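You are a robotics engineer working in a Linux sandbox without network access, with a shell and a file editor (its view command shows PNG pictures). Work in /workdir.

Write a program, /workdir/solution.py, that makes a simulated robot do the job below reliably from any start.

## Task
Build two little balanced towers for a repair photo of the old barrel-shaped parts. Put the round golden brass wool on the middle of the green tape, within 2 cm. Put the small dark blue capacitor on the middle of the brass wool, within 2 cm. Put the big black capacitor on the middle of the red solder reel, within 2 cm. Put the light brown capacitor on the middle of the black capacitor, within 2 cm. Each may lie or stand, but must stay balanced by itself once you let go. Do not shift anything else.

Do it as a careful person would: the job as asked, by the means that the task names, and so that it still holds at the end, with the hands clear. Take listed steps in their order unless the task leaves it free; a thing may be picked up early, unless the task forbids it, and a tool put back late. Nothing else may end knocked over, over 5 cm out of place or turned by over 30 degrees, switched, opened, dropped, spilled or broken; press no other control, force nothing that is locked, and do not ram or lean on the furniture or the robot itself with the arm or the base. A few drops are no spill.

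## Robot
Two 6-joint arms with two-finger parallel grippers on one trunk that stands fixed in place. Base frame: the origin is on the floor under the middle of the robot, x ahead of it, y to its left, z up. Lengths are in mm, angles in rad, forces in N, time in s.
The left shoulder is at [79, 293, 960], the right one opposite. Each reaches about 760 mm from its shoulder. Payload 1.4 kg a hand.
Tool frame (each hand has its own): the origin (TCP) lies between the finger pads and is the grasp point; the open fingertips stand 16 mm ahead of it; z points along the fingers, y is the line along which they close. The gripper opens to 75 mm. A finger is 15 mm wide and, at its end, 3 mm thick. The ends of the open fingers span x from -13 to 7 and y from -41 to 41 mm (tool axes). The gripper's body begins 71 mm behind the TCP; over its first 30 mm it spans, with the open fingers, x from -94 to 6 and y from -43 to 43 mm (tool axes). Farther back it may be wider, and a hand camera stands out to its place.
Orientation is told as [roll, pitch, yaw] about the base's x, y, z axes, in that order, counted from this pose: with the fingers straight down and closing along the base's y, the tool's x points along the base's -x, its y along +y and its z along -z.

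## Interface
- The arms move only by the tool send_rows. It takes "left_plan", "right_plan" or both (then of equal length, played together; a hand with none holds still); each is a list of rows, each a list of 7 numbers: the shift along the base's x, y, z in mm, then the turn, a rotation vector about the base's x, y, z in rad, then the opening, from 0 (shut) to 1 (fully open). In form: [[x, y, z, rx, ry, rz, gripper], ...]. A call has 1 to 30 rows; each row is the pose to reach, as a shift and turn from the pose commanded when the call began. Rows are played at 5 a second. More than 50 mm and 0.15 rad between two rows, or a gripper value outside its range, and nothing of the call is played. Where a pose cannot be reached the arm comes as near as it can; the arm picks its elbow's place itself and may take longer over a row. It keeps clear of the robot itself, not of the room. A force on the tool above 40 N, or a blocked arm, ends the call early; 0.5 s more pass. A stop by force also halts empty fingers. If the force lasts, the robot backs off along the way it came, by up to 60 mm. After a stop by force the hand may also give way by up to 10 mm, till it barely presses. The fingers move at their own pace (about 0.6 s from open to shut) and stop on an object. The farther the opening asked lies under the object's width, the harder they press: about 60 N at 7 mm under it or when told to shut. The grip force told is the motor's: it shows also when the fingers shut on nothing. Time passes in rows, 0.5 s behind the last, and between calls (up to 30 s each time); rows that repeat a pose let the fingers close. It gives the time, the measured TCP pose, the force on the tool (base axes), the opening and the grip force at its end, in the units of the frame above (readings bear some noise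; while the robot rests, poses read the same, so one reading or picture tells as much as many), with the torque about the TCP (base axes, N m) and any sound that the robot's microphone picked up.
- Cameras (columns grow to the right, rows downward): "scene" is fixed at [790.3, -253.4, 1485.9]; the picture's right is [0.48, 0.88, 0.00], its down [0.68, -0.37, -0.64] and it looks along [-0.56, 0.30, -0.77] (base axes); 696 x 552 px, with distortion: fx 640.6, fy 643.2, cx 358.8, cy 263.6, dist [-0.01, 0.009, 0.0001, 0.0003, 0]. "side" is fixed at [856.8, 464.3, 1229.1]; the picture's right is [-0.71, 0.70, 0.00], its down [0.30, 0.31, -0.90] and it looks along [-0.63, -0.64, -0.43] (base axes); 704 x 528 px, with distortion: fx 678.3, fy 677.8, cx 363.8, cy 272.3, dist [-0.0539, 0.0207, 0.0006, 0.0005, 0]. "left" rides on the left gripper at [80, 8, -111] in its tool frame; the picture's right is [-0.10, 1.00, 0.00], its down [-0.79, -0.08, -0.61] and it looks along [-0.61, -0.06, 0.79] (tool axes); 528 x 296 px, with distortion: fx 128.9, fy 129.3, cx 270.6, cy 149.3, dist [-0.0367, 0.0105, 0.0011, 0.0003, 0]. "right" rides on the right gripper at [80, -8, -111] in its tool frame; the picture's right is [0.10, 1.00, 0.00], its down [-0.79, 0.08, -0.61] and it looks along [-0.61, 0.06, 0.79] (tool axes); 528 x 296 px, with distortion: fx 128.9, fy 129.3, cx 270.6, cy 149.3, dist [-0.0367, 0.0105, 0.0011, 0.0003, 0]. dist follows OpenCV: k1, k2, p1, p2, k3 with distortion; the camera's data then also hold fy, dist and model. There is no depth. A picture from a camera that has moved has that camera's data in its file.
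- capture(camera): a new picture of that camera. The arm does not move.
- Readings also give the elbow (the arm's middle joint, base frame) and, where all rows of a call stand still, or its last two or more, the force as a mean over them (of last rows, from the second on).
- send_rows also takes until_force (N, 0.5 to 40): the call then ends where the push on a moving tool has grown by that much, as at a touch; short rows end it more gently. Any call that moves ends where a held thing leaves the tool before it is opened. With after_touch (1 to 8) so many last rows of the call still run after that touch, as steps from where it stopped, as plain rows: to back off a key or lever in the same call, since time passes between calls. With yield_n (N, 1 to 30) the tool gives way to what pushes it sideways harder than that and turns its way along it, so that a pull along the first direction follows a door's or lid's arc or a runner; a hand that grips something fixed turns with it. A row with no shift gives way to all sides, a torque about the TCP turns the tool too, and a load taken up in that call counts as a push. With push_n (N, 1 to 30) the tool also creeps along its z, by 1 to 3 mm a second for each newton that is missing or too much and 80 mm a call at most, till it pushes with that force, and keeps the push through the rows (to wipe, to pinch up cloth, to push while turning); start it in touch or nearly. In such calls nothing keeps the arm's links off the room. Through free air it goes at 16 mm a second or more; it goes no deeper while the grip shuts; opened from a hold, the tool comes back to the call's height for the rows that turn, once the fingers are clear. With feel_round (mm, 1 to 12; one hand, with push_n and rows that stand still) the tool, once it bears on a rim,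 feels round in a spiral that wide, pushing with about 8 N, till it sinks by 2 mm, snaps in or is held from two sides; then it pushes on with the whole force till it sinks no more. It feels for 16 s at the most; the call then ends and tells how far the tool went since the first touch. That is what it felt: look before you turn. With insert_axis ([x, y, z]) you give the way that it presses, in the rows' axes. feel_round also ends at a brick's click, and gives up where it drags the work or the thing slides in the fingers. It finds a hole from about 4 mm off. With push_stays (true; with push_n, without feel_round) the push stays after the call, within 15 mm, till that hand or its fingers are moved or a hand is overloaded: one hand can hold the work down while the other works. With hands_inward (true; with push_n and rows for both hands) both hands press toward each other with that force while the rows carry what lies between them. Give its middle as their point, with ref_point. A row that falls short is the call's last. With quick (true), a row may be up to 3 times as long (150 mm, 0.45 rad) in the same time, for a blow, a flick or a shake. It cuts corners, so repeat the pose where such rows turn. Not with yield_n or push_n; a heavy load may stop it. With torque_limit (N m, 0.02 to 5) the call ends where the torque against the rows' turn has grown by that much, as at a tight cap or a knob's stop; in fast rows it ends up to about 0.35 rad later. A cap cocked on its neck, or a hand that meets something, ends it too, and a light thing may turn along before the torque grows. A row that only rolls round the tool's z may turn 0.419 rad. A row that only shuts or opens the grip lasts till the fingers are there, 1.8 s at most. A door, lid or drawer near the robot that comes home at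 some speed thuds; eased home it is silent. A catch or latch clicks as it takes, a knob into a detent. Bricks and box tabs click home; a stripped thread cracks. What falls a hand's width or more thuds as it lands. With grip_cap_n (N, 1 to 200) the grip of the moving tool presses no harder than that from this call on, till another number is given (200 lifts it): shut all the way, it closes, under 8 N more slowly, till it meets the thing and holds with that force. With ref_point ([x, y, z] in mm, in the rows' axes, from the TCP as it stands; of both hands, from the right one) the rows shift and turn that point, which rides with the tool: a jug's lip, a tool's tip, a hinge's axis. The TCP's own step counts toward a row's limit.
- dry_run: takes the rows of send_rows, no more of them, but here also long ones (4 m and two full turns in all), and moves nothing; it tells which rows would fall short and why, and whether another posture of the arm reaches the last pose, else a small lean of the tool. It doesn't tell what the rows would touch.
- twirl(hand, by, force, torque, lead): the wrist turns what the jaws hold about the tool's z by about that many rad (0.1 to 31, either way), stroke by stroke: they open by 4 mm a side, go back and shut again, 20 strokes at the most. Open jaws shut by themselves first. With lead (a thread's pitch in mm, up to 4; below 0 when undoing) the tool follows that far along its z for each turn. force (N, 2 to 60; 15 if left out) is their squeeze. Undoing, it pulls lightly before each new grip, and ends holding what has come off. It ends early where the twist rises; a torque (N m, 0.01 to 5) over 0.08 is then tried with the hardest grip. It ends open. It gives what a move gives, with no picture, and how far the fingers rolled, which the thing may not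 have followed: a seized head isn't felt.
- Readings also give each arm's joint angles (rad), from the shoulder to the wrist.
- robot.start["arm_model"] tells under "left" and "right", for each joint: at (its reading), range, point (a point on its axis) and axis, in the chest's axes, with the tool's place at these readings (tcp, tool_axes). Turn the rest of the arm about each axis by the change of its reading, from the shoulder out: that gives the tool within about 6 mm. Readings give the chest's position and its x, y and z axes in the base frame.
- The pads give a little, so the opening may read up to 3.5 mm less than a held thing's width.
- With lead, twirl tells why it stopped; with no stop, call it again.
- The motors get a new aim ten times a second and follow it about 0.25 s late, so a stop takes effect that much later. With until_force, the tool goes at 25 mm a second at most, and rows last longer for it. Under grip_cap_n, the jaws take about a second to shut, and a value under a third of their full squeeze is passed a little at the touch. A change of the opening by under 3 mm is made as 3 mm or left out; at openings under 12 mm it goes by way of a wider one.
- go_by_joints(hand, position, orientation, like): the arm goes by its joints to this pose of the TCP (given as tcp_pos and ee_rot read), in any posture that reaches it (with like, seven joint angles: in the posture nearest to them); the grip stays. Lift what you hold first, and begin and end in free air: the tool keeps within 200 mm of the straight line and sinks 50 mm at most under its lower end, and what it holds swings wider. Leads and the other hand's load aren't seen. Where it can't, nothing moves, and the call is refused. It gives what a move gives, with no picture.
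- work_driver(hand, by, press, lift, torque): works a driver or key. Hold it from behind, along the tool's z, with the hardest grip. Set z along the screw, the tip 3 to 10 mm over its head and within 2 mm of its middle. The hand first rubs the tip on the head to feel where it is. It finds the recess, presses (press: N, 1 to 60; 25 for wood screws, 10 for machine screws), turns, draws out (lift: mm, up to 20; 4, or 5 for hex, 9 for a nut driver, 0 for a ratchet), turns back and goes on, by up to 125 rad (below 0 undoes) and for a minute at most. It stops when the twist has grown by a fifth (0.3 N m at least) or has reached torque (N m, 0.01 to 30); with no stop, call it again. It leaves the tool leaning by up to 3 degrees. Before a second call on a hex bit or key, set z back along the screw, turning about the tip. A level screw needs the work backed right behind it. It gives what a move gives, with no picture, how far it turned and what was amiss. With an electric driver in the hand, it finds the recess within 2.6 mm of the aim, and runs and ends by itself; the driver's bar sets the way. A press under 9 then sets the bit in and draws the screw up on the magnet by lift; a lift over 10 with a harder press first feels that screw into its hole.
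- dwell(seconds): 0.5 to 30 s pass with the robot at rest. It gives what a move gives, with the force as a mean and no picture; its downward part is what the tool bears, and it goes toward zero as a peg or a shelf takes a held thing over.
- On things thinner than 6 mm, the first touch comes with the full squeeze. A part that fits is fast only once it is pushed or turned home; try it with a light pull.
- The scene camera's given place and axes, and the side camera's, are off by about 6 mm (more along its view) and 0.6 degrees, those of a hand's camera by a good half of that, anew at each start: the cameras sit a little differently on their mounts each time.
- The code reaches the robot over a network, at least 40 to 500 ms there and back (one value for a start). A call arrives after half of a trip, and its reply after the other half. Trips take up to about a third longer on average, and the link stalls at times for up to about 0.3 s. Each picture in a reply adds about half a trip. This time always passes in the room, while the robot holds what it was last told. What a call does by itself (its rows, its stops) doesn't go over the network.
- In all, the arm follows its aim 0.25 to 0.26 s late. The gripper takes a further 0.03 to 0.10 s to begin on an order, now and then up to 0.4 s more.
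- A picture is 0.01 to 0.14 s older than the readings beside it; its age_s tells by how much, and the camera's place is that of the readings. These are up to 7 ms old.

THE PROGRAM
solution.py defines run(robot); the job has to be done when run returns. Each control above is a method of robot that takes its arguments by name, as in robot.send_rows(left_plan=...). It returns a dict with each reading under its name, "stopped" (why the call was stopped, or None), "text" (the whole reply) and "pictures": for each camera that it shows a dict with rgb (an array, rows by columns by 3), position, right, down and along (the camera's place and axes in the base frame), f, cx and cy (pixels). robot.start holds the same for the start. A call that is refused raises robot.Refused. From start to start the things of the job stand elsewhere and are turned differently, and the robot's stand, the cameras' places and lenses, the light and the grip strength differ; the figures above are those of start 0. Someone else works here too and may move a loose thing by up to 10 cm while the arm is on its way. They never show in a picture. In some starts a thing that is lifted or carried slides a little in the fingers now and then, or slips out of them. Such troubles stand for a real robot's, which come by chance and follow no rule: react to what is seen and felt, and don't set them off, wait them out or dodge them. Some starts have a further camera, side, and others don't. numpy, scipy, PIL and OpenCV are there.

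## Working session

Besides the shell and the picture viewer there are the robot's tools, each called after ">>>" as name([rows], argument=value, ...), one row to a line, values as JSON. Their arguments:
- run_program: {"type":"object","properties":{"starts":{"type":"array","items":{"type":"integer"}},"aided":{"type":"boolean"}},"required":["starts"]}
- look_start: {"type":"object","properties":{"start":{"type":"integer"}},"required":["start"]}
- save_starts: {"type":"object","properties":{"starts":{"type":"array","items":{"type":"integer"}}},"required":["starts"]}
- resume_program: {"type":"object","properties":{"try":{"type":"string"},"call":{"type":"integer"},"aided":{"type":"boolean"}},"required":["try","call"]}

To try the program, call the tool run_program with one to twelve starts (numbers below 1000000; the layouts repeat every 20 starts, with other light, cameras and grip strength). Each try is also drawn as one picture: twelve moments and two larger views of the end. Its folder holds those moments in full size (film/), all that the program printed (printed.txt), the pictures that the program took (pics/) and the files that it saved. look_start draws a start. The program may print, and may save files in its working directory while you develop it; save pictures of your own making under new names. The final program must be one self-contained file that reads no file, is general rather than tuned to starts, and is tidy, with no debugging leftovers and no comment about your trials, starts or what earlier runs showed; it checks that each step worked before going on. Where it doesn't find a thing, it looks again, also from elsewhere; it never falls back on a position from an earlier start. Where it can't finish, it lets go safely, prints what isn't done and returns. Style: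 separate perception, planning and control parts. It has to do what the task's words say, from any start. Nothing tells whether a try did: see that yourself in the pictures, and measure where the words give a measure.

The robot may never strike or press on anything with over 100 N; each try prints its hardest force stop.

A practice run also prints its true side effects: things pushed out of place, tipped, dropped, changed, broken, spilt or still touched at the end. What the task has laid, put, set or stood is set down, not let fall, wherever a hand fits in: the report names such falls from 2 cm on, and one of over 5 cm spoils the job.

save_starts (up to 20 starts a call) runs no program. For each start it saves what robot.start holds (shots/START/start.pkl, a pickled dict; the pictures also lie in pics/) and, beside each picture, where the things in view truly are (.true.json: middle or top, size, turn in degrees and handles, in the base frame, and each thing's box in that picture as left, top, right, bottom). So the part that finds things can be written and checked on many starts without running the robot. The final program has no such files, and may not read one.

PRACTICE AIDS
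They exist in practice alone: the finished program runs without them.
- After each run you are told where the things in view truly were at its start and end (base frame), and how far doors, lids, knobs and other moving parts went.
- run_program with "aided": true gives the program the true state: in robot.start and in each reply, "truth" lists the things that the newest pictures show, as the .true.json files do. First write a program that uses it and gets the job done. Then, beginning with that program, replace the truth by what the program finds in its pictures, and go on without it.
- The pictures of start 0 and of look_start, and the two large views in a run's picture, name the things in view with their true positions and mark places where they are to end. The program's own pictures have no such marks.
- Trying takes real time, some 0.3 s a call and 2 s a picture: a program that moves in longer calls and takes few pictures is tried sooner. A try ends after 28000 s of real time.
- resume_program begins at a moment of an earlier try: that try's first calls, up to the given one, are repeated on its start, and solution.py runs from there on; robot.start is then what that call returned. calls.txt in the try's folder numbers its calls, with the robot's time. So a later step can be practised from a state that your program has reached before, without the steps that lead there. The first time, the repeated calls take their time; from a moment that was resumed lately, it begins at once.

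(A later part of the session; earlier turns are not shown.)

View /workdir/v/m_scene_0.jpg

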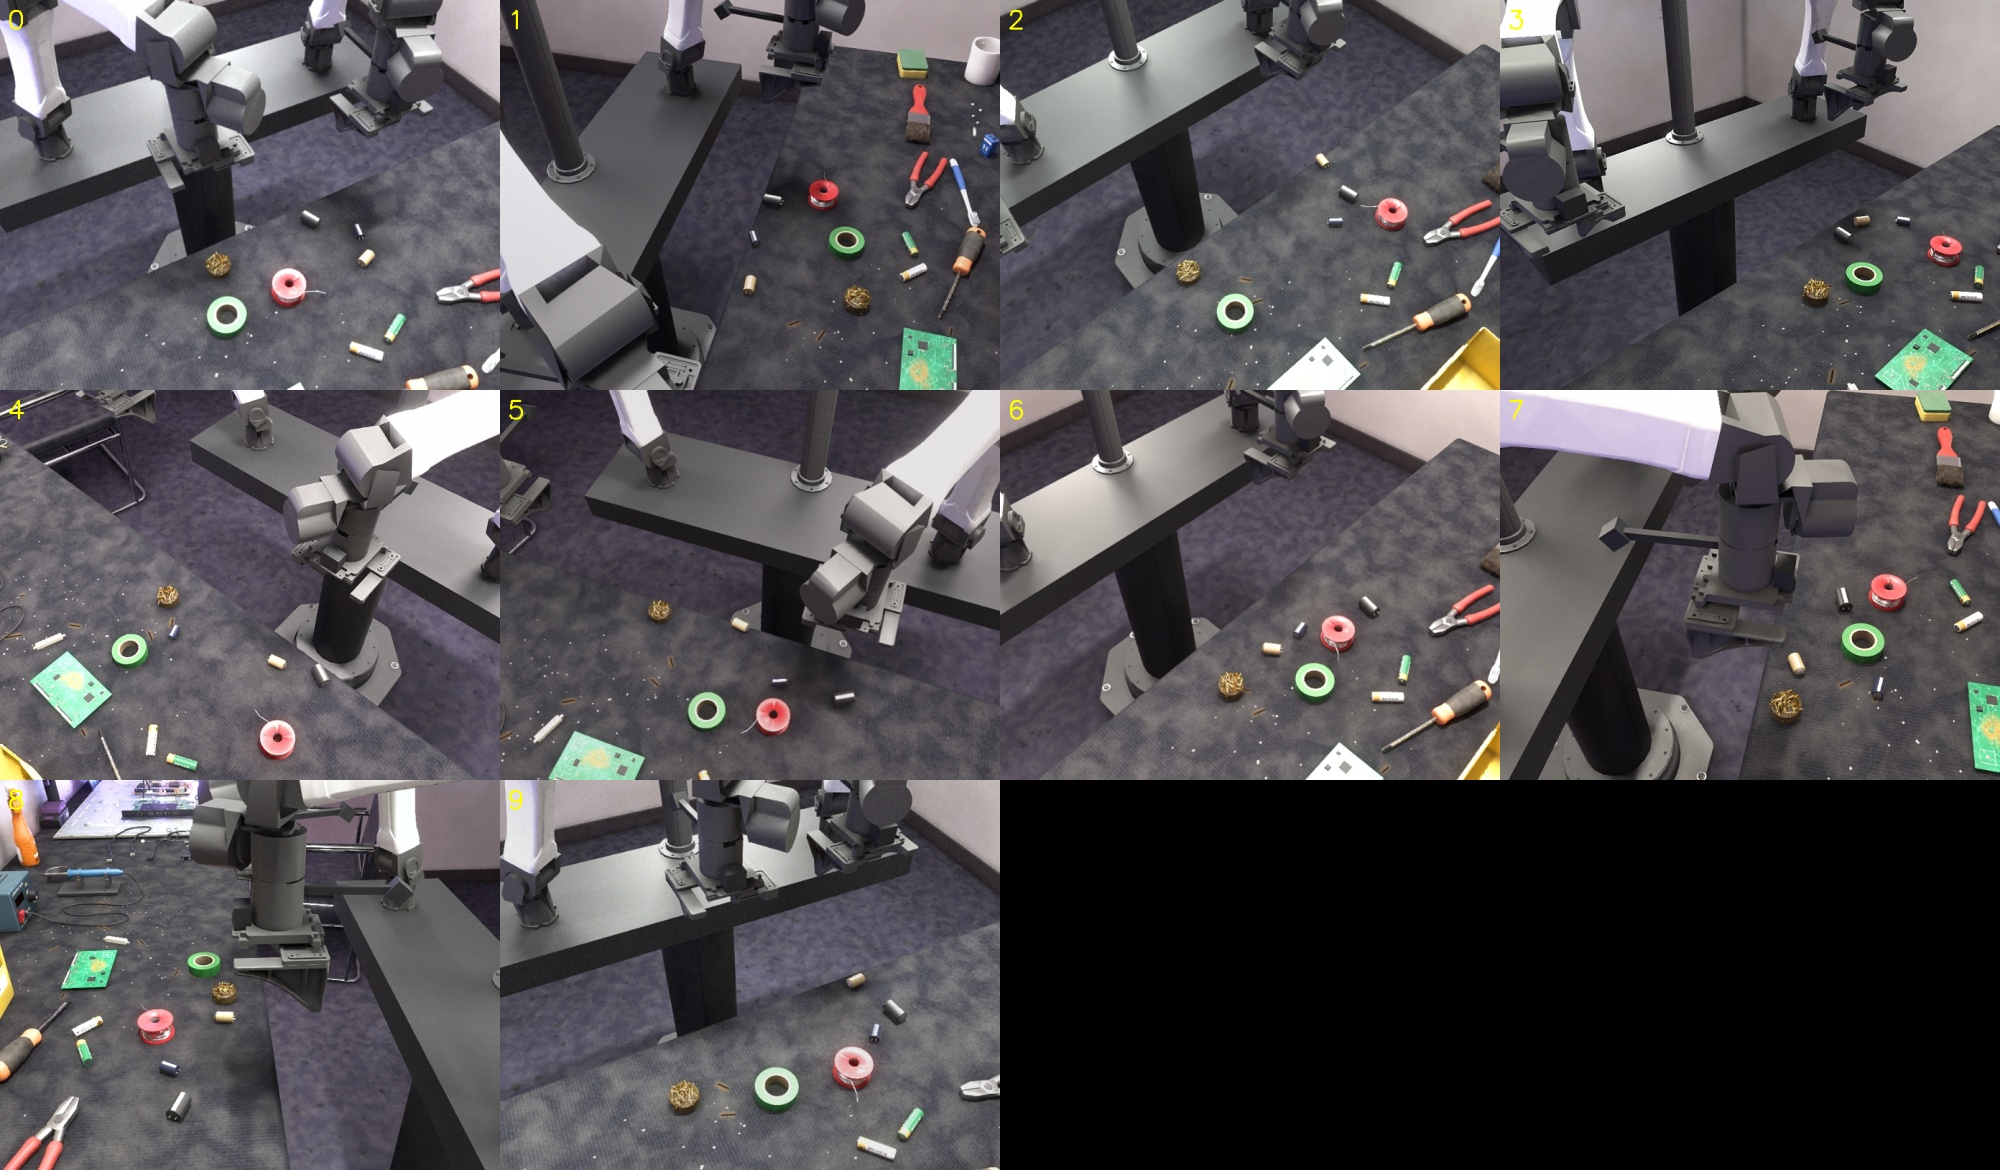

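View /workdir/v/m_scene_10.jpg

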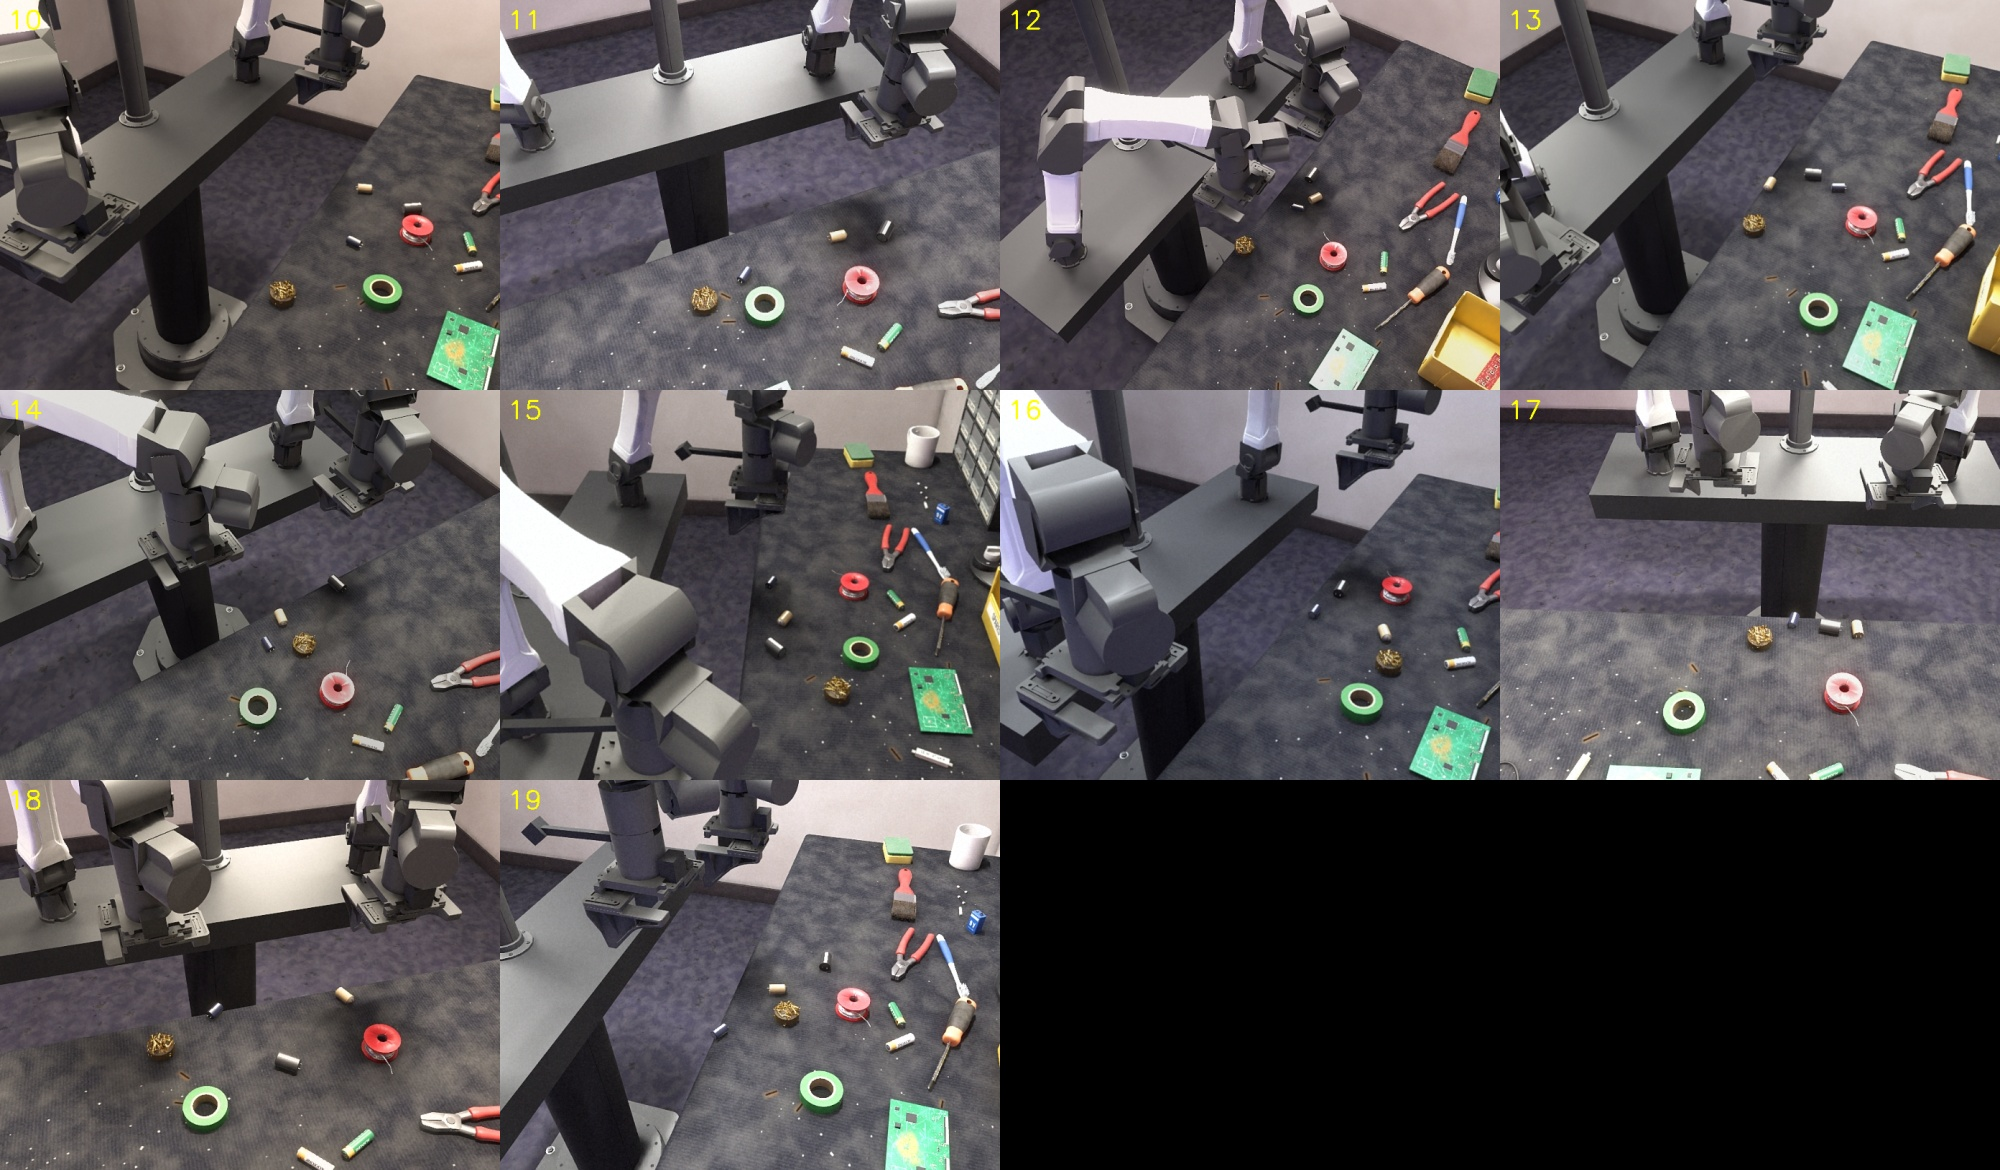

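```bash
cd /workdir; cat > crops.py <<'E'
import pickle,cv2,json,numpy as np,sys
names=['brass wool','insulating tape','dark blue capacitor','big black capacitor','reel of solder wire','bulged brown capacitor']
cam=sys.argv[1]; st=[int(a) for a in sys.argv[2:]]
rows=[]
for n in names:
    r=[]
    for i in st:
        s=pickle.load(open(f'shots/{i}/start.pkl','rb'))
        T={t['name']:t for t in json.load(open(f'shots/{i}/pics/000_{cam}.true.json'))['things']}
        im=s['pictures'][cam]['rgb'][...,::-1]
        if n in T and 'box' in T[n]:
            b=T[n]['box']; c=((b[0]+b[2])/2,(b[1]+b[3])/2); w=44 if 'capac' in n else 72
            r.append(cv2.resize(cv2.getRectSubPix(np.ascontiguousarray(im),(w,w),c),(200,200),interpolation=cv2.INTER_CUBIC))
        else: r.append(np.zeros((200,200,3),np.uint8))
    rows.append(np.hstack(r))
cv2.imwrite(f'v/crops_{cam}.png',np.vstack(rows))
E
python3 crops.py side 0 1 2 3 7 8 13 14 18; python3 crops.py scene 0 1 5 7 8 12 15 16 18
```

```text
(no output)
```

View /workdir/v/crops_side.png

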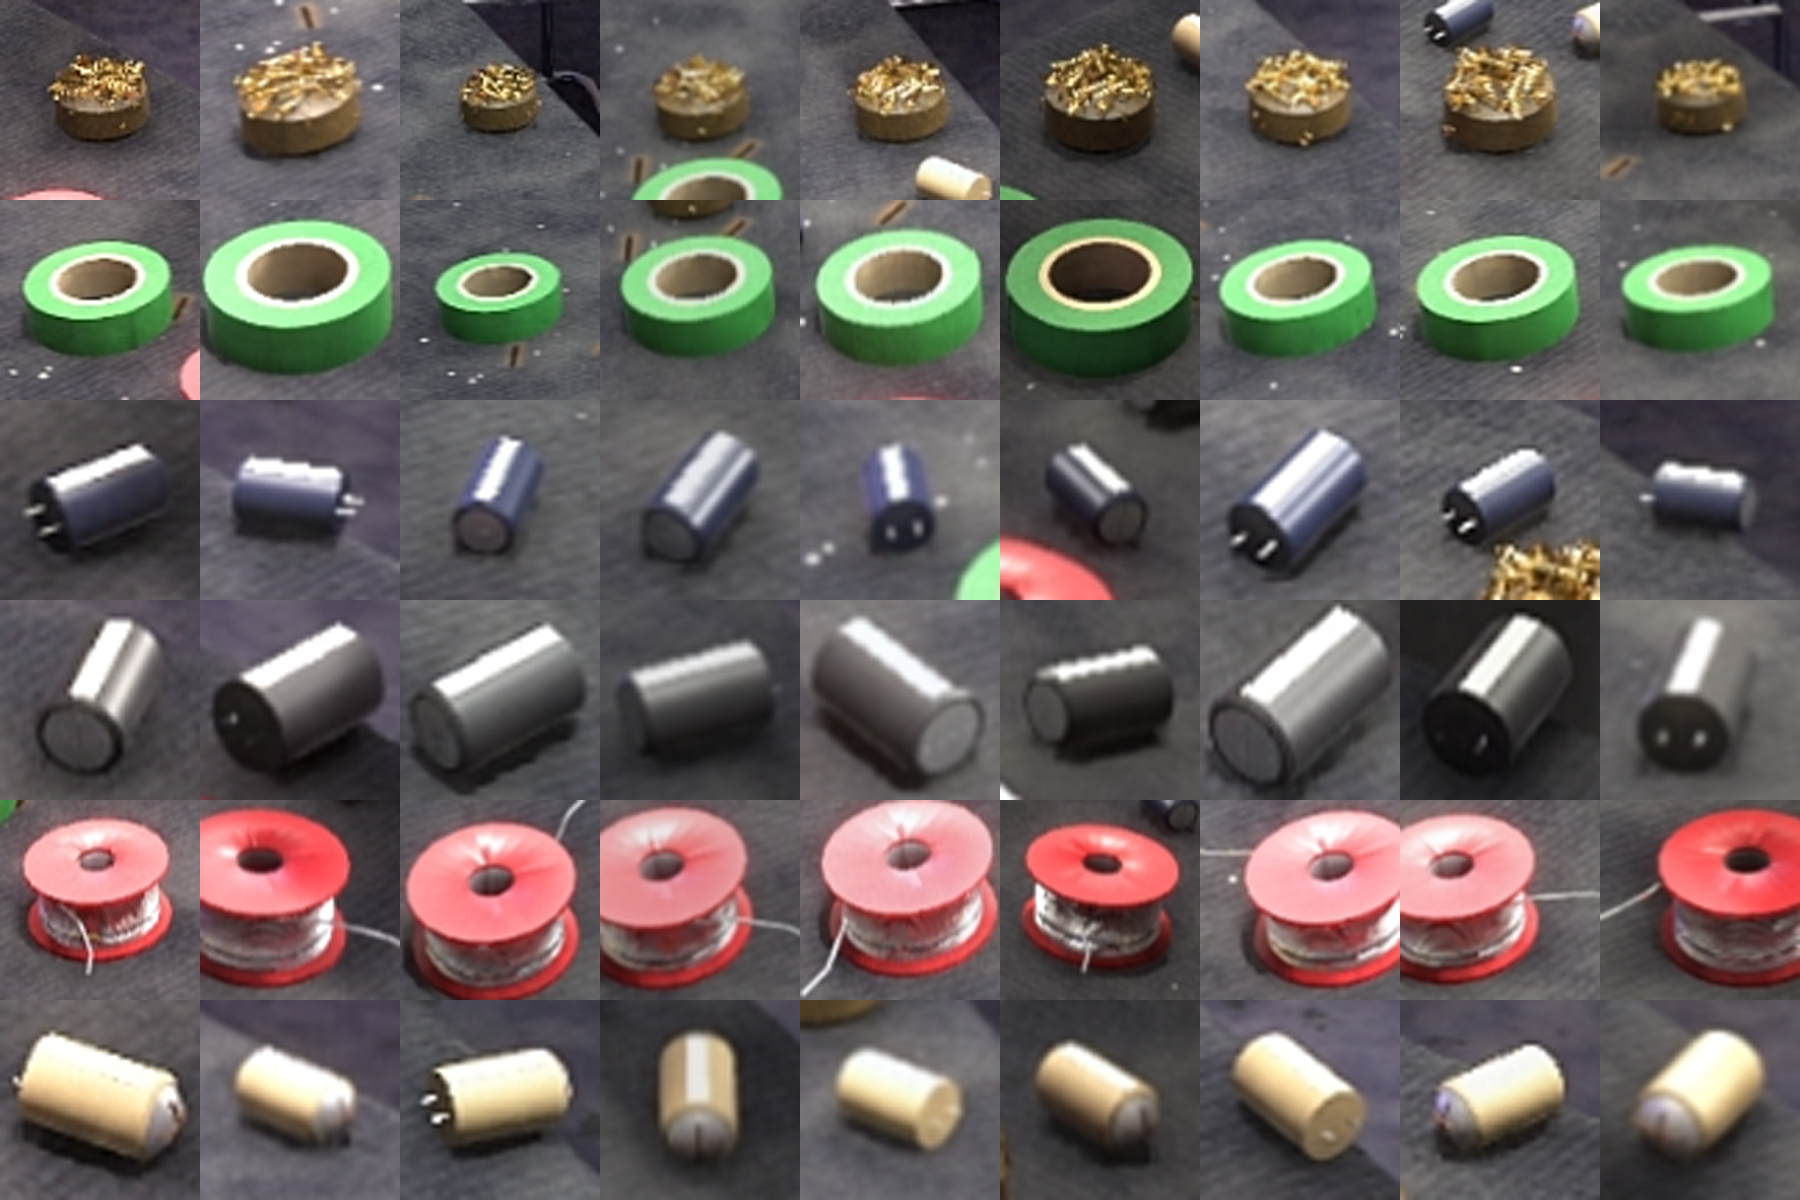

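View /workdir/v/crops_scene.png

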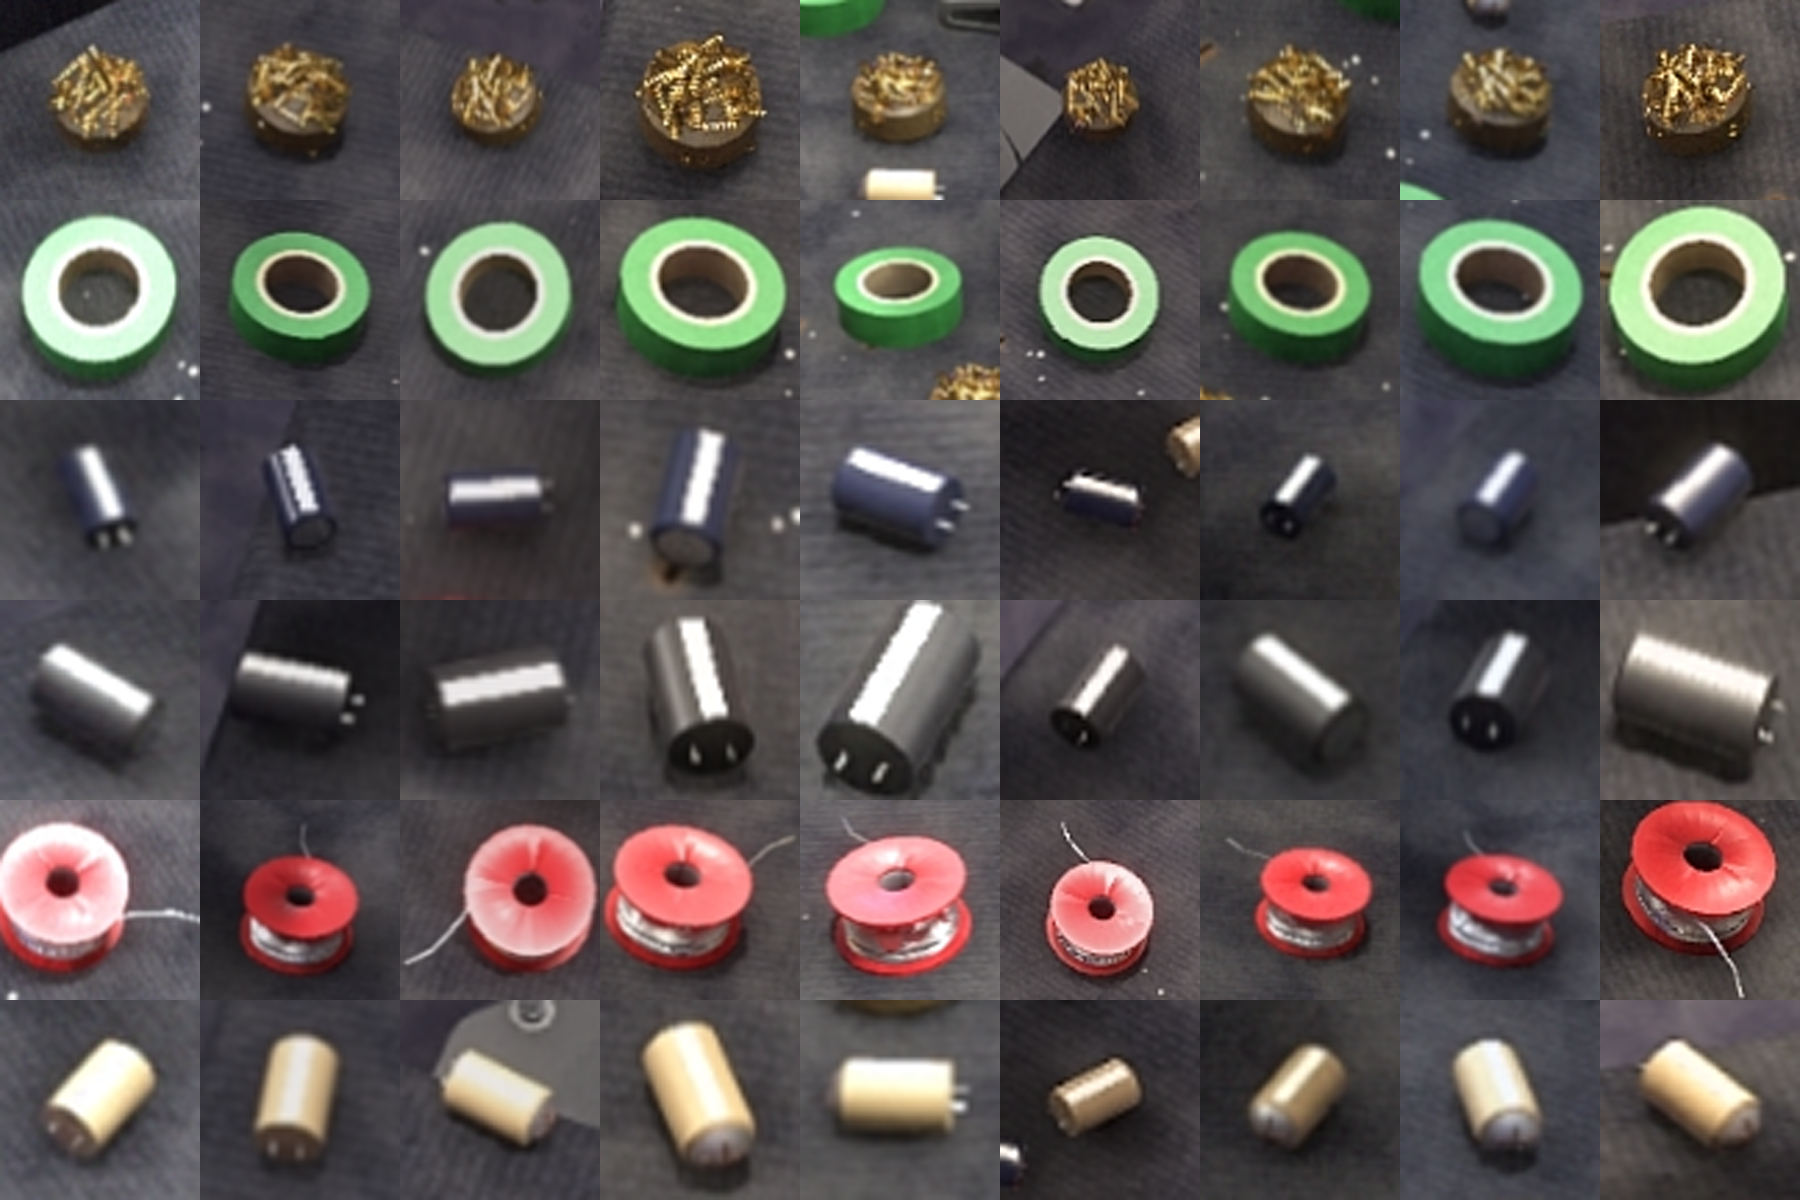

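```bash
cd /workdir; cat > explib.py <<'E'
import numpy as np, time, pickle
from scipy.spatial.transform import Rotation as Rot
np.set_printoptions(precision=1,suppress=True,linewidth=200)
R0=np.diag([-1.,1,-1])
def rpy2R(a): return Rot.from_euler('xyz',a).as_matrix()@R0
def down(yaw,pitch=0): return Rot.from_euler('ZY',[yaw,pitch]).as_matrix()@R0
SH={'wool':'brass wool','tape':'insulating tape','blue':'dark blue capacitor','black':'big black capacitor','reel':'reel of solder wire','brown':'bulged brown capacitor'}
class X:
    def __init__(s,robot):
        s.r=robot; s.last=robot.start; s.T={}; s.up(robot.start); s.g={h:robot.start[h+'_gripper_width']/75 for h in('left','right')}; s.log=[]
    def up(s,r):
        s.last={**s.last,**r}
        for t in r.get('truth') or []: s.T[t['name']]=t
        return r
    def t(s,n): return s.T[SH[n]]
    def c(s,n): return np.array(s.t(n)['centre'])
    def show(s,*ns):
        for n in ns:
            t=s.t(n); print('   T',n,t['centre'],t['size'],'yaw',t['yaw'],'tilt',t['tilt'],t['foot_top_z'])
    def p(s,h): return np.array(s.last[h+'_tcp_pos'],float)
    def R(s,h): return rpy2R(s.last[h+'_ee_rot'])
    def st(s,h,tag=''):
        l=s.last; print(tag,h,'t',l['clock'],s.p(h),np.degrees(l[h+'_ee_rot']),'F',l[h+'_wrist_force'],'w',l[h+'_gripper_width'],'gf',l[h+'_grasp_force'],'stop',l.get('stopped'))
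    def rel(s,h,d,rv=(0,0,0),g=None,step=30,rstep=0.12,hold=0,**kw):
        d=np.array(d,float); rv=np.array(rv,float)
        n=int(max(1,np.ceil(np.linalg.norm(d)/step),np.ceil(np.linalg.norm(rv)/rstep))); n=min(n,30-hold)
        if g is not None: s.g[h]=g
        rows=[[*map(float,d*k/n),*map(float,rv*k/n),float(s.g[h])] for k in range(1,n+1)]
        rows+=[rows[-1]]*hold
        return s.up(s.r.send_rows(**{h+'_plan':rows},**kw))
    def go(s,h,p,R=None,it=2,**kw):
        for i in range(it):
            rv=(0,0,0) if R is None else Rot.from_matrix(R@s.R(h).T).as_rotvec()
            s.rel(h,np.array(p)-s.p(h),rv,**kw); s.st(h,' go%d'%i)
    def cap(s,c,tag=''):
        r=s.up(s.r.capture(camera=c)); s.log.append((tag,c,r)); return r
    def save(s): pickle.dump(s.log,open('log.pkl','wb'))
def wrap(a,per=2*np.pi): return (a+per/2)%per-per/2
E
cat explib.py > solution.py; cat >> solution.py <<'E'
def run(robot):
    x=X(robot); h='left'
    r=x.rel('right',[-30,-250,30]); print(r['text']); print({k:v for k,v in r.items() if k not in('text','pictures')}); print(list(r.get('pictures',{})))
    def pick(n,yawoff=0):
        x.cap('scene'); x.show(n); c=x.c(n); y=wrap(np.radians(x.t(n)['yaw']),np.pi)
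        x.go(h,c+[0,0,100],down(y),g=0.65); x.cap(h,'above100')
        x.go(h,c+[0,0,45],down(y)); x.cap(h,'above45')
        x.go(h,c+[0,0,10],down(y),step=10); x.cap(h,'at'); x.cap('side'); x.show(n)
        x.rel(h,[0,0,0],g=0,hold=5,grip_cap_n=15); x.st(h,'closed'); x.cap(h,'closed'); x.show(n)
        x.rel(h,[0,0,70]); x.st(h,'lifted'); x.cap(h,'lifted'); x.cap('scene'); x.show(n)
    def place(n,xy,ztop,yaw):
        x.go(h,[*xy,ztop+50],down(yaw)); x.cap('scene'); x.show(n)
        for i in range(2):
            x.rel(h,[*(xy-x.c(n)[:2]),ztop+6-x.t(n)['foot_top_z'][0]],step=10); x.st(h); x.cap(h,'near'); x.show(n)
        for i in range(6):
            x.rel(h,[*(xy-x.c(n)[:2]),-2]); x.st(h); x.cap(h,'lower'); x.show(n)
            if x.t(n)['foot_top_z'][0]<=ztop: break
        x.cap('side')
        x.rel(h,[0,0,0],g=0.6,hold=3); x.cap(h,'open'); x.show(n)
        x.rel(h,[0,0,80],step=15); x.cap('side'); x.show(n)
        x.up(robot.dwell(seconds=5)); x.cap('side'); x.show(n)
    pick('black'); place('black',np.array([501,-33.]),808,0)
    pick('brown'); x.show('black'); place('brown',x.c('black')[:2],x.t('black')['foot_top_z'][1],-np.pi/2)
    x.show('black','reel')
    x.save()
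E
```

```text
(no output)
```

>>> run_program(starts=[0], aided=true)

```text
start 0: the program ran to its end; ended at 92 s after 77 calls; force stops 0; side effects: none; picture: runs/002_start0/film.png
truly, at the start (base frame, mm): brass wool middle [407.0, -119.0, 794.0], turned -109.0 degrees; insulating tape middle [498.0, -146.0, 789.0], turned 173.0 degrees; dark blue capacitor middle [461.0, 140.0, 788.0], turned 165.0 degrees; big black capacitor middle [396.0, 77.0, 791.0], turned 25.0 degrees; reel of solder wire middle [510.0, -25.0, 794.0], turned 8.0 degrees; bulged brown capacitor middle [514.0, 119.0, 789.0], turned 108.0 degrees; pliers middle [647.0, 261.0, 788.0], turned -106.0 degrees; green penlight cell middle [640.0, 80.0, 787.0], turned -66.0 degrees; white penlight cell middle [648.0, 18.0, 787.0], turned -138.0 degrees; green timing board middle [680.0, -160.0, 785.0], turned -90.0 degrees; cement resistor middle [650.0, -270.0, 784.0], turned -20.0 degrees; flux brush middle [735.0, 250.0, 788.0], turned -77.0 degrees; cross screwdriver middle [725.0, 35.0, 795.0], turned -107.0 degrees
truly, at the end (base frame, mm): brass wool middle [407.0, -119.0, 794.0], turned -109.0 degrees; insulating tape middle [498.0, -146.0, 789.0], turned 173.0 degrees; dark blue capacitor middle [461.0, 140.0, 788.0], turned 165.0 degrees; big black capacitor middle [463.0, 7.0, 791.0], turned 12.0 degrees; reel of solder wire middle [510.0, -25.0, 794.0], turned 8.0 degrees; bulged brown capacitor middle [464.0, 6.0, 811.0], turned 92.0 degrees; white penlight cell middle [648.0, 18.0, 787.0], turned -138.0 degrees; green penlight cell middle [640.0, 80.0, 787.0], turned -66.0 degrees; cross screwdriver middle [725.0, 35.0, 795.0], turned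 -107.0 degrees; green timing board middle [680.0, -160.0, 785.0], turned -90.0 degrees; pliers middle [647.0, 261.0, 788.0], turned -106.0 degrees; cement resistor middle [650.0, -270.0, 784.0], turned -20.0 degrees; flux brush middle [735.0, 250.0, 788.0], turned -77.0 degrees; desk fan speed dial middle [850.0, 200.0, 827.0], turned to 0.0 degrees (shut 0.0, open 120.0)
truly, parts that move: desk fan speed dial turns from 0 (shut) to 120 (open) degrees: 0 at the start, 0 to 0 on the way, 0 at the end
 -1.3  4.7] F [2.3, -2.5, -1.1] w 48.5 gf 0.1 stop None
 go1 left t 52.4 [463.3  21.4 871.1] [-1.9 -2.9 -1.5] F [-1.5, 0.3, 0.8] w 48.5 gf 0.1 stop None
 go0 left t 54.5 [470.7  46.3 854.3] [ -0.7  -1.8 -17.3] F [2.7, -2.2, -0.1] w 48.5 gf 0.1 stop None
 go1 left t 57.2 [512.8 119.  830.6] [ -1.2   0.4 -72.3] F [11.0, -5.5, -1.0] w 48.5 gf 0.0 stop None
 go0 left t 59.4 [516.  118.4 804.4] [  0.4  -0.7 -72.3] F [6.0, -2.6, -0.3] w 48.5 gf 0.1 stop None
 go1 left t 60.5 [514.6 119.4 803.7] [  0.2  -0.3 -72. ] F [-0.1, 0.0, 0.6] w 48.5 gf 0.1 stop None
   T brown [514.0, 119.0, 789.0] [34.0, 18.0, 18.0] yaw 108.0 tilt 0 [780.0, 798.0]
closed left t 66.0 [515.7 119.7 803.7] [  0.4  -0.2 -71.9] F [-6.3, 2.8, -0.2] w 17.5 gf 16.3 stop None
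   T brown [516.0, 119.0, 790.0] [34.0, 18.0, 18.0] yaw 108.0 tilt 1 [781.0, 799.0]
lifted left t 68.1 [512.7 120.9 855.1] [  0.    0.3 -71.9] F [6.3, -2.8, -1.4] w 17.5 gf 16.3 stop None
   T brown [513.0, 120.0, 840.0] [34.0, 18.0, 18.0] yaw 108.0 tilt 1 [831.0, 850.0]
   T black [463.0, 7.0, 791.0] [37.0, 22.0, 22.0] yaw 12.0 tilt 0 [780.0, 802.0]
 go0 left t 71.2 [472.8  31.6 860.3] [  0.9  -0.8 -85.8] F [-0.7, 0.4, 1.0] w 17.5 gf 16.2 stop None
 go1 left t 72.2 [469.9  25.2 860.4] [  0.9  -0.8 -87.3] F [-1.7, 1.6, 1.1] w 17.5 gf 16.4 stop None
   T brown [472.0, 26.0, 844.0] [34.0, 18.0, 18.0] yaw 93.0 tilt 3 [835.0, 854.0]
 left t 74.5 [461.8   5.3 834.3] [  1.   -1.  -87.9] F [-3.4, 3.5, 0.3] w 17.5 gf 16.4 stop None
   T brown [463.0, 6.0, 818.0] [34.0, 18.0, 18.0] yaw 92.0 tilt 3 [808.0, 828.0]
 left t 76.4 [459.6   7.6 828. ] [  0.3  -0.4 -87.9] F [-7.8, 7.3, -0.5] w 17.5 gf 16.9 stop None
   T brown [461.0, 8.0, 812.0] [34.0, 18.0, 18.0] yaw 92.0 tilt 2 [802.0, 821.0]
 left t 78.3 [462.6   4.7 829.8] [  0.8  -0.8 -88. ] F [-7.0, 7.2, 1.0] w 17.5 gf 16.2 stop None
   T brown [464.0, 6.0, 814.0] [34.0, 18.0, 18.0] yaw 92.0 tilt 3 [804.0, 823.0]
 left t 80.1 [462.6   5.3 827.3] [  1.   -0.9 -87.9] F [-2.5, 2.8, 1.8] w 17.5 gf 16.7 stop None
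   T brown [464.0, 6.0, 811.0] [34.0, 18.0, 18.0] yaw 92.0 tilt 3 [801.0, 821.0]
   T brown [464.0, 6.0, 811.0] [34.0, 18.0, 18.0] yaw 92.0 tilt 0 [802.0, 820.0]
   T brown [464.0, 6.0, 811.0] [34.0, 18.0, 18.0] yaw 92.0 tilt 0 [802.0, 820.0]
   T brown [464.0, 6.0, 811.0] [34.0, 18.0, 18.0] yaw 92.0 tilt 0 [802.0, 820.0]
   T black [463.0, 7.0, 791.0] [37.0, 22.0, 22.0] yaw 12.0 tilt 0 [780.0, 802.0]
   T reel [510.0, -25.0, 794.0] [76.0, 70.0, 28.0] yaw 8.0 tilt 0 [780.0, 808.0]
```

```bash
cd /workdir; ls runs/002_start0 runs/002_start0/pics | head -40; cut -c1-900 runs/002_start0/printed.txt | head -75
```

```text
runs/002_start0:
calls.txt
film
film.png
log.pkl
pics
printed.txt
solution.py

runs/002_start0/pics:
000_left.json
000_left.png
000_right.json
000_right.png
000_scene.json
000_scene.png
000_side.json
000_side.png
002_scene.json
002_scene.png
005_left.json
005_left.png
009_left.json
009_left.png
012_left.json
012_left.png
013_side.json
013_side.png
016_left.json
016_left.png
019_left.json
019_left.png
020_scene.json
020_scene.png
023_scene.json
023_scene.png
025_left.json
025_left.png
027_left.json
027_left.png
clock: 2.5
left_tcp_pos: [349.6, 185.4, 965.3]
left_ee_rot: [0.007, -0.004, 0.0]
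left_wrist_force: [0.5, 0.2, -0.2]
left_wrist_torque: [-0.02, 0.01, 0.01]
left_gripper_width: 75.0
left_grasp_force: 0.1
left_joint angles: [0.333, 0.309, 0.0, 1.524, 1.307, 1.578, 0.335]
left_elbow: [155.0, 267.0, 1211.2]
right_tcp_pos: [286.8, -357.9, 992.4]
right_ee_rot: [-0.009, 0.003, 0.0]
right_wrist_force: [1.5, 1.3, -1.2]
right_wrist_torque: [-0.07, -0.04, -0.08]
right_gripper_width: 75.0
right_grasp_force: 0.2
right_joint angles: [-0.204, 0.019, 0.0, 1.758, 1.367, 1.581, -0.204]
right_elbow: [84.9, -305.0, 1224.1]
right joints allow a turn about the tool's z of: [2.443, -1.92]
chest position: [0.1, -0.2, 959.9]
chest axes: [[1.0, 0.0, 0.0], [0.0, 1.0, 0.0], [0.0, 0.0, 1.0]]
{'stopped': None, 'clock': 2.5, 'left_tcp_pos': [349.6, 185.4, 965.3], 'left_ee_rot': [0.007, -0.004, 0.0], 'left_wrist_force': [0.5, 0.2, -0.2], 'left_wrist_torque': [-0.02, 0.01, 0.01], 'left_gripper_width': 75.0, 'left_grasp_force': 0.1, 'left_joint angles': [0.333, 0.309, 0.0, 1.524, 1.307, 1.578, 0.335], 'left_elbow': [155.0, 267.0, 1211.2], 'right_tcp_pos': [286.8, -357.9, 992.4], 'right_ee_rot': [-0.009, 0.003, 0.0], 'right_wrist_force': [1.5, 1.3, -1.2], 'right_wrist_torque': [-0.07, -0.04, -0.08], 'right_gripper_width': 75.0, 'right_grasp_force': 0.2, 'right_joint angles': [-0.204, 0.019, 0.0, 1.758, 1.367, 1.581, -0.204], 'right_elbow': [84.9, -305.0, 1224.1], "right joints allow a turn about the tool's z of": [2.443, -1.92], 'chest position': [0.1, -0.2, 959.9], 'chest axes': [[1.0, 0.0, 0.0], [0.0, 1.0, 0.0], [0.0, 0.0, 1.0]], 'truth': [{'name': 'brass wool', 'centre': [407.0
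[]
   T black [396.0, 77.0, 791.0] [37.0, 22.0, 22.0] yaw 25.0 tilt 0 [780.0, 802.0]
 go0 left t 5.2 [395.3  79.9 893.1] [ 0.  -0.2 24.9] F [4.1, -0.9, 0.8] w 49.0 gf 0.1 stop None
 go1 left t 6.2 [396.9  76.9 891.5] [-0.1  0.  24.9] F [-7.2, 3.8, -0.7] w 49.0 gf 0.0 stop None
 go0 left t 8.1 [399.   75.7 838.2] [-0.5 -0.3 25. ] F [3.0, -1.4, 1.8] w 49.0 gf 0.0 stop None
 go1 left t 9.2 [395.5  76.8 834.6] [ 0.1  0.1 24.9] F [-5.8, 4.3, 1.2] w 49.0 gf 0.0 stop None
 go0 left t 11.5 [396.3  76.  802.5] [-0.2  0.  25.3] F [3.0, 0.3, 1.3] w 49.0 gf 0.1 stop None
 go1 left t 12.6 [394.4  77.3 799.7] [ 0.4  0.3 25.1] F [-4.2, 2.1, 1.7] w 49.0 gf 0.1 stop None
   T black [396.0, 77.0, 791.0] [37.0, 22.0, 22.0] yaw 25.0 tilt 0 [780.0, 802.0]
closed left t 17.7 [394.6  76.9 799.3] [ 0.2  0.3 25.1] F [2.6, -0.7, 1.1] w 21.6 gf 15.3 stop None
   T black [395.0, 78.0, 791.0] [37.0, 22.0, 22.0] yaw 26.0 tilt 1 [780.0, 802.0]
lifted left t 19.8 [390.8  79.5 859.2] [ 1.2  1.  25.1] F [-1.9, 2.1, -2.5] w 21.4 gf 15.2 stop None
   T black [391.0, 80.0, 851.0] [37.0, 22.0, 22.0] yaw 26.0 tilt 2 [839.0, 862.0]
 go0 left t 22.6 [454.   16.7 870.1] [-0.7 -0.6 11.5] F [-4.9, 3.1, -0.3] w 21.4 gf 16.1 stop None
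 go1 left t 23.7 [454.6  15.6 867.6] [-0.7 -0.5 11.5] F [0.6, -0.2, -0.3] w 21.4 gf 15.8 stop None
   T black [455.0, 17.0, 859.0] [37.0, 22.0, 22.0] yaw 12.0 tilt 1 [847.0, 870.0]
 left t 25.4 [453.9  15.1 859.9] [-0.4 -0.2 11.4] F [-5.8, 3.8, -0.4] w 21.4 gf 15.1 stop None
   T black [454.0, 16.0, 851.0] [37.0, 22.0, 22.0] yaw 12.0 tilt 1 [839.0, 862.0]
 left t 27.1 [456.4  12.5 863. ] [-1.1 -0.9 11.3] F [-2.8, 2.0, 0.6] w 21.4 gf 15.3 stop None
   T black [457.0, 14.0, 854.0] [37.0, 22.0, 22.0] yaw 12.0 tilt 1 [843.0, 866.0]
 left t 28.8 [457.1  11.9 863.5] [-1.2 -1.  11.3] F [-3.1, 2.3, 0.2] w 21.4 gf 14.4 stop None
   T black [458.0, 13.0, 855.0] [37.0, 22.0, 22.0] yaw 12.0 tilt 1 [843.0, 866.0]
 left t 30.4 [457.1  10.9 857.5] [-1.  -0.8 11.2] F [1.4, -0.7, -0.6] w 21.4 gf 15.5 stop None
   T black [457.0, 12.0, 848.0] [37.0, 22.0, 22.0] yaw 12.0 tilt 1 [837.0, 860.0]
 left t 32.2 [458.6   8.9 862.6] [-1.6 -1.4 11.1] F [-3.5, 2.5, 0.1] w 21.4 gf 15.2 stop None
   T black [460.0, 10.0, 854.0] [37.0, 22.0, 22.0] yaw 12.0 tilt 2 [843.0, 866.0]
 left t 33.9 [459.2   8.2 862.6] [-1.7 -1.6 11.2] F [-2.5, 2.6, 1.0] w 21.4 gf 14.8 stop None
   T black [461.0, 9.0, 854.0] [37.0, 22.0, 22.0] yaw 12.0 tilt 2 [842.0, 865.0]
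 left t 35.6 [460.5   6.7 861.5] [-2.  -1.8 11.1] F [-0.9, 1.8, 0.3] w 21.4 gf 15.2 stop None
   T black [462.0, 8.0, 853.0] [37.0, 22.0, 22.0] yaw 12.0 tilt 2 [841.0, 865.0]
 left t 37.4 [460.8   6.3 861.3] [-2.  -1.9 11.1] F [-1.3, 0.8, 0.1] w 21.4 gf 14.7 stop None
   T black [462.0, 7.0, 853.0] [37.0, 22.0, 22.0] yaw 12.0 tilt 2 [841.0, 864.0]
   T black [463.0, 7.0, 791.0] [37.0, 22.0, 22.0] yaw 12.0 tilt 0 [780.0, 802.0]
   T black [463.0, 7.0, 791.0] [37.0, 22.0, 22.0] yaw 12.0 tilt 0 [780.0, 802.0]
   T black [463.0, 7.0, 791.0] [37.0, 22.0, 22.0] yaw 12.0 tilt 0 [780.0, 802.0]
   T brown [514.0, 119.0, 789.0] [34.0, 18.0, 18.0] yaw 108.0 tilt 0 [780.0, 798.0]
 go0 left t 51.1 [457.4  14.4 858.2] [-1.2 -1.3  4.7] F [2.3, -2.5, -1.1] w 48.5 gf 0.1 stop None
 go1 left t 52.4 [463.3  21.4 871.1] [-1.9 -2.9 -1.5] F [-1.5, 0.3, 0.8] w 48.5 gf 0.1 stop None
 go0 left t 54.5 [470.7  46.3 854.3] [ -0.7  -1.8 -17.3] F [2.7, -2.2, -0.1] w 48.5 gf 0.1 stop None
 go1 left t 57.2 [512.8 119.  830.6] [ -1.2   0.4 -72.3] F [11.0, -5.5, -1.0] w 48.5 gf 0.0 stop None
 go0 left t 59.4 [516.  118.4 804.4] [  0.4  -0.7 -72.3] F [6.0, -2.6, -0.3] w 48.5 gf 0.1 stop None
 go1 left t 60.5 [514.6 119.4 803.7] [  0.2  -0.3 -72. ] F [-0.1, 0.0, 0.6] w 48.5 gf 0.1 stop None
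   T brown [514.0, 119.0, 789.0] [34.0, 18.0, 18.0] yaw 108.0 tilt 0 [780.0, 798.0]
closed left t 66.0 [515.7 119.7 803.7] [  0.4  -0.2 -71.9] F [-6.3, 2.8, -0.2] w 17.5 gf 16.3 stop None
   T brown [516.0, 119.0, 790.0] [34.0, 18.0, 18.0] yaw 108.0 tilt 1 [781.0, 799.0]
lifted left t 68.1 [512.7 120.9 855.1] [  0.    0.3 -71.9] F [6.3, -2.8, -1.4] w 17.5 gf 16.3 stop None
   T brown [513.0, 120.0, 840.0] [34.0, 18.0, 18.0] yaw 108.0 tilt 1 [831.0, 850.0]
   T black [463.0, 7.0, 791.0] [37.0, 22.0, 22.0] yaw 12.0 tilt 0 [780.0, 802.0]
 go0 left t 71.2 [472.8  31.6 860.3] [  0.9  -0.8 -85.8] F [-0.7, 0.4, 1.0] w 17.5 gf 16.2 stop None
 go1 left t 72.2 [469.9  25.2 860.4] [  0.9  -0.8 -87.3] F [-1.7, 1.6, 1.1] w 17.5 gf 16.4 stop None
   T brown [472.0, 26.0, 844.0] [34.0, 18.0, 18.0] yaw 93.0 tilt 3 [835.0, 854.0]
 left t 74.5 [461.8   5.3 834.3] [  1.   -1.  -87.9] F [-3.4, 3.5, 0.3] w 17.5 gf 16.4 stop None
   T brown [463.0, 6.0, 818.0] [34.0, 18.0, 18.0] yaw 92.0 tilt 3 [808.0, 828.0]
 left t 76.4 [459.6   7.6 828. ] [  0.3  -0.4 -87.9] F [-7.8, 7.3, -0.5] w 17.5 gf 16.9 stop None
```

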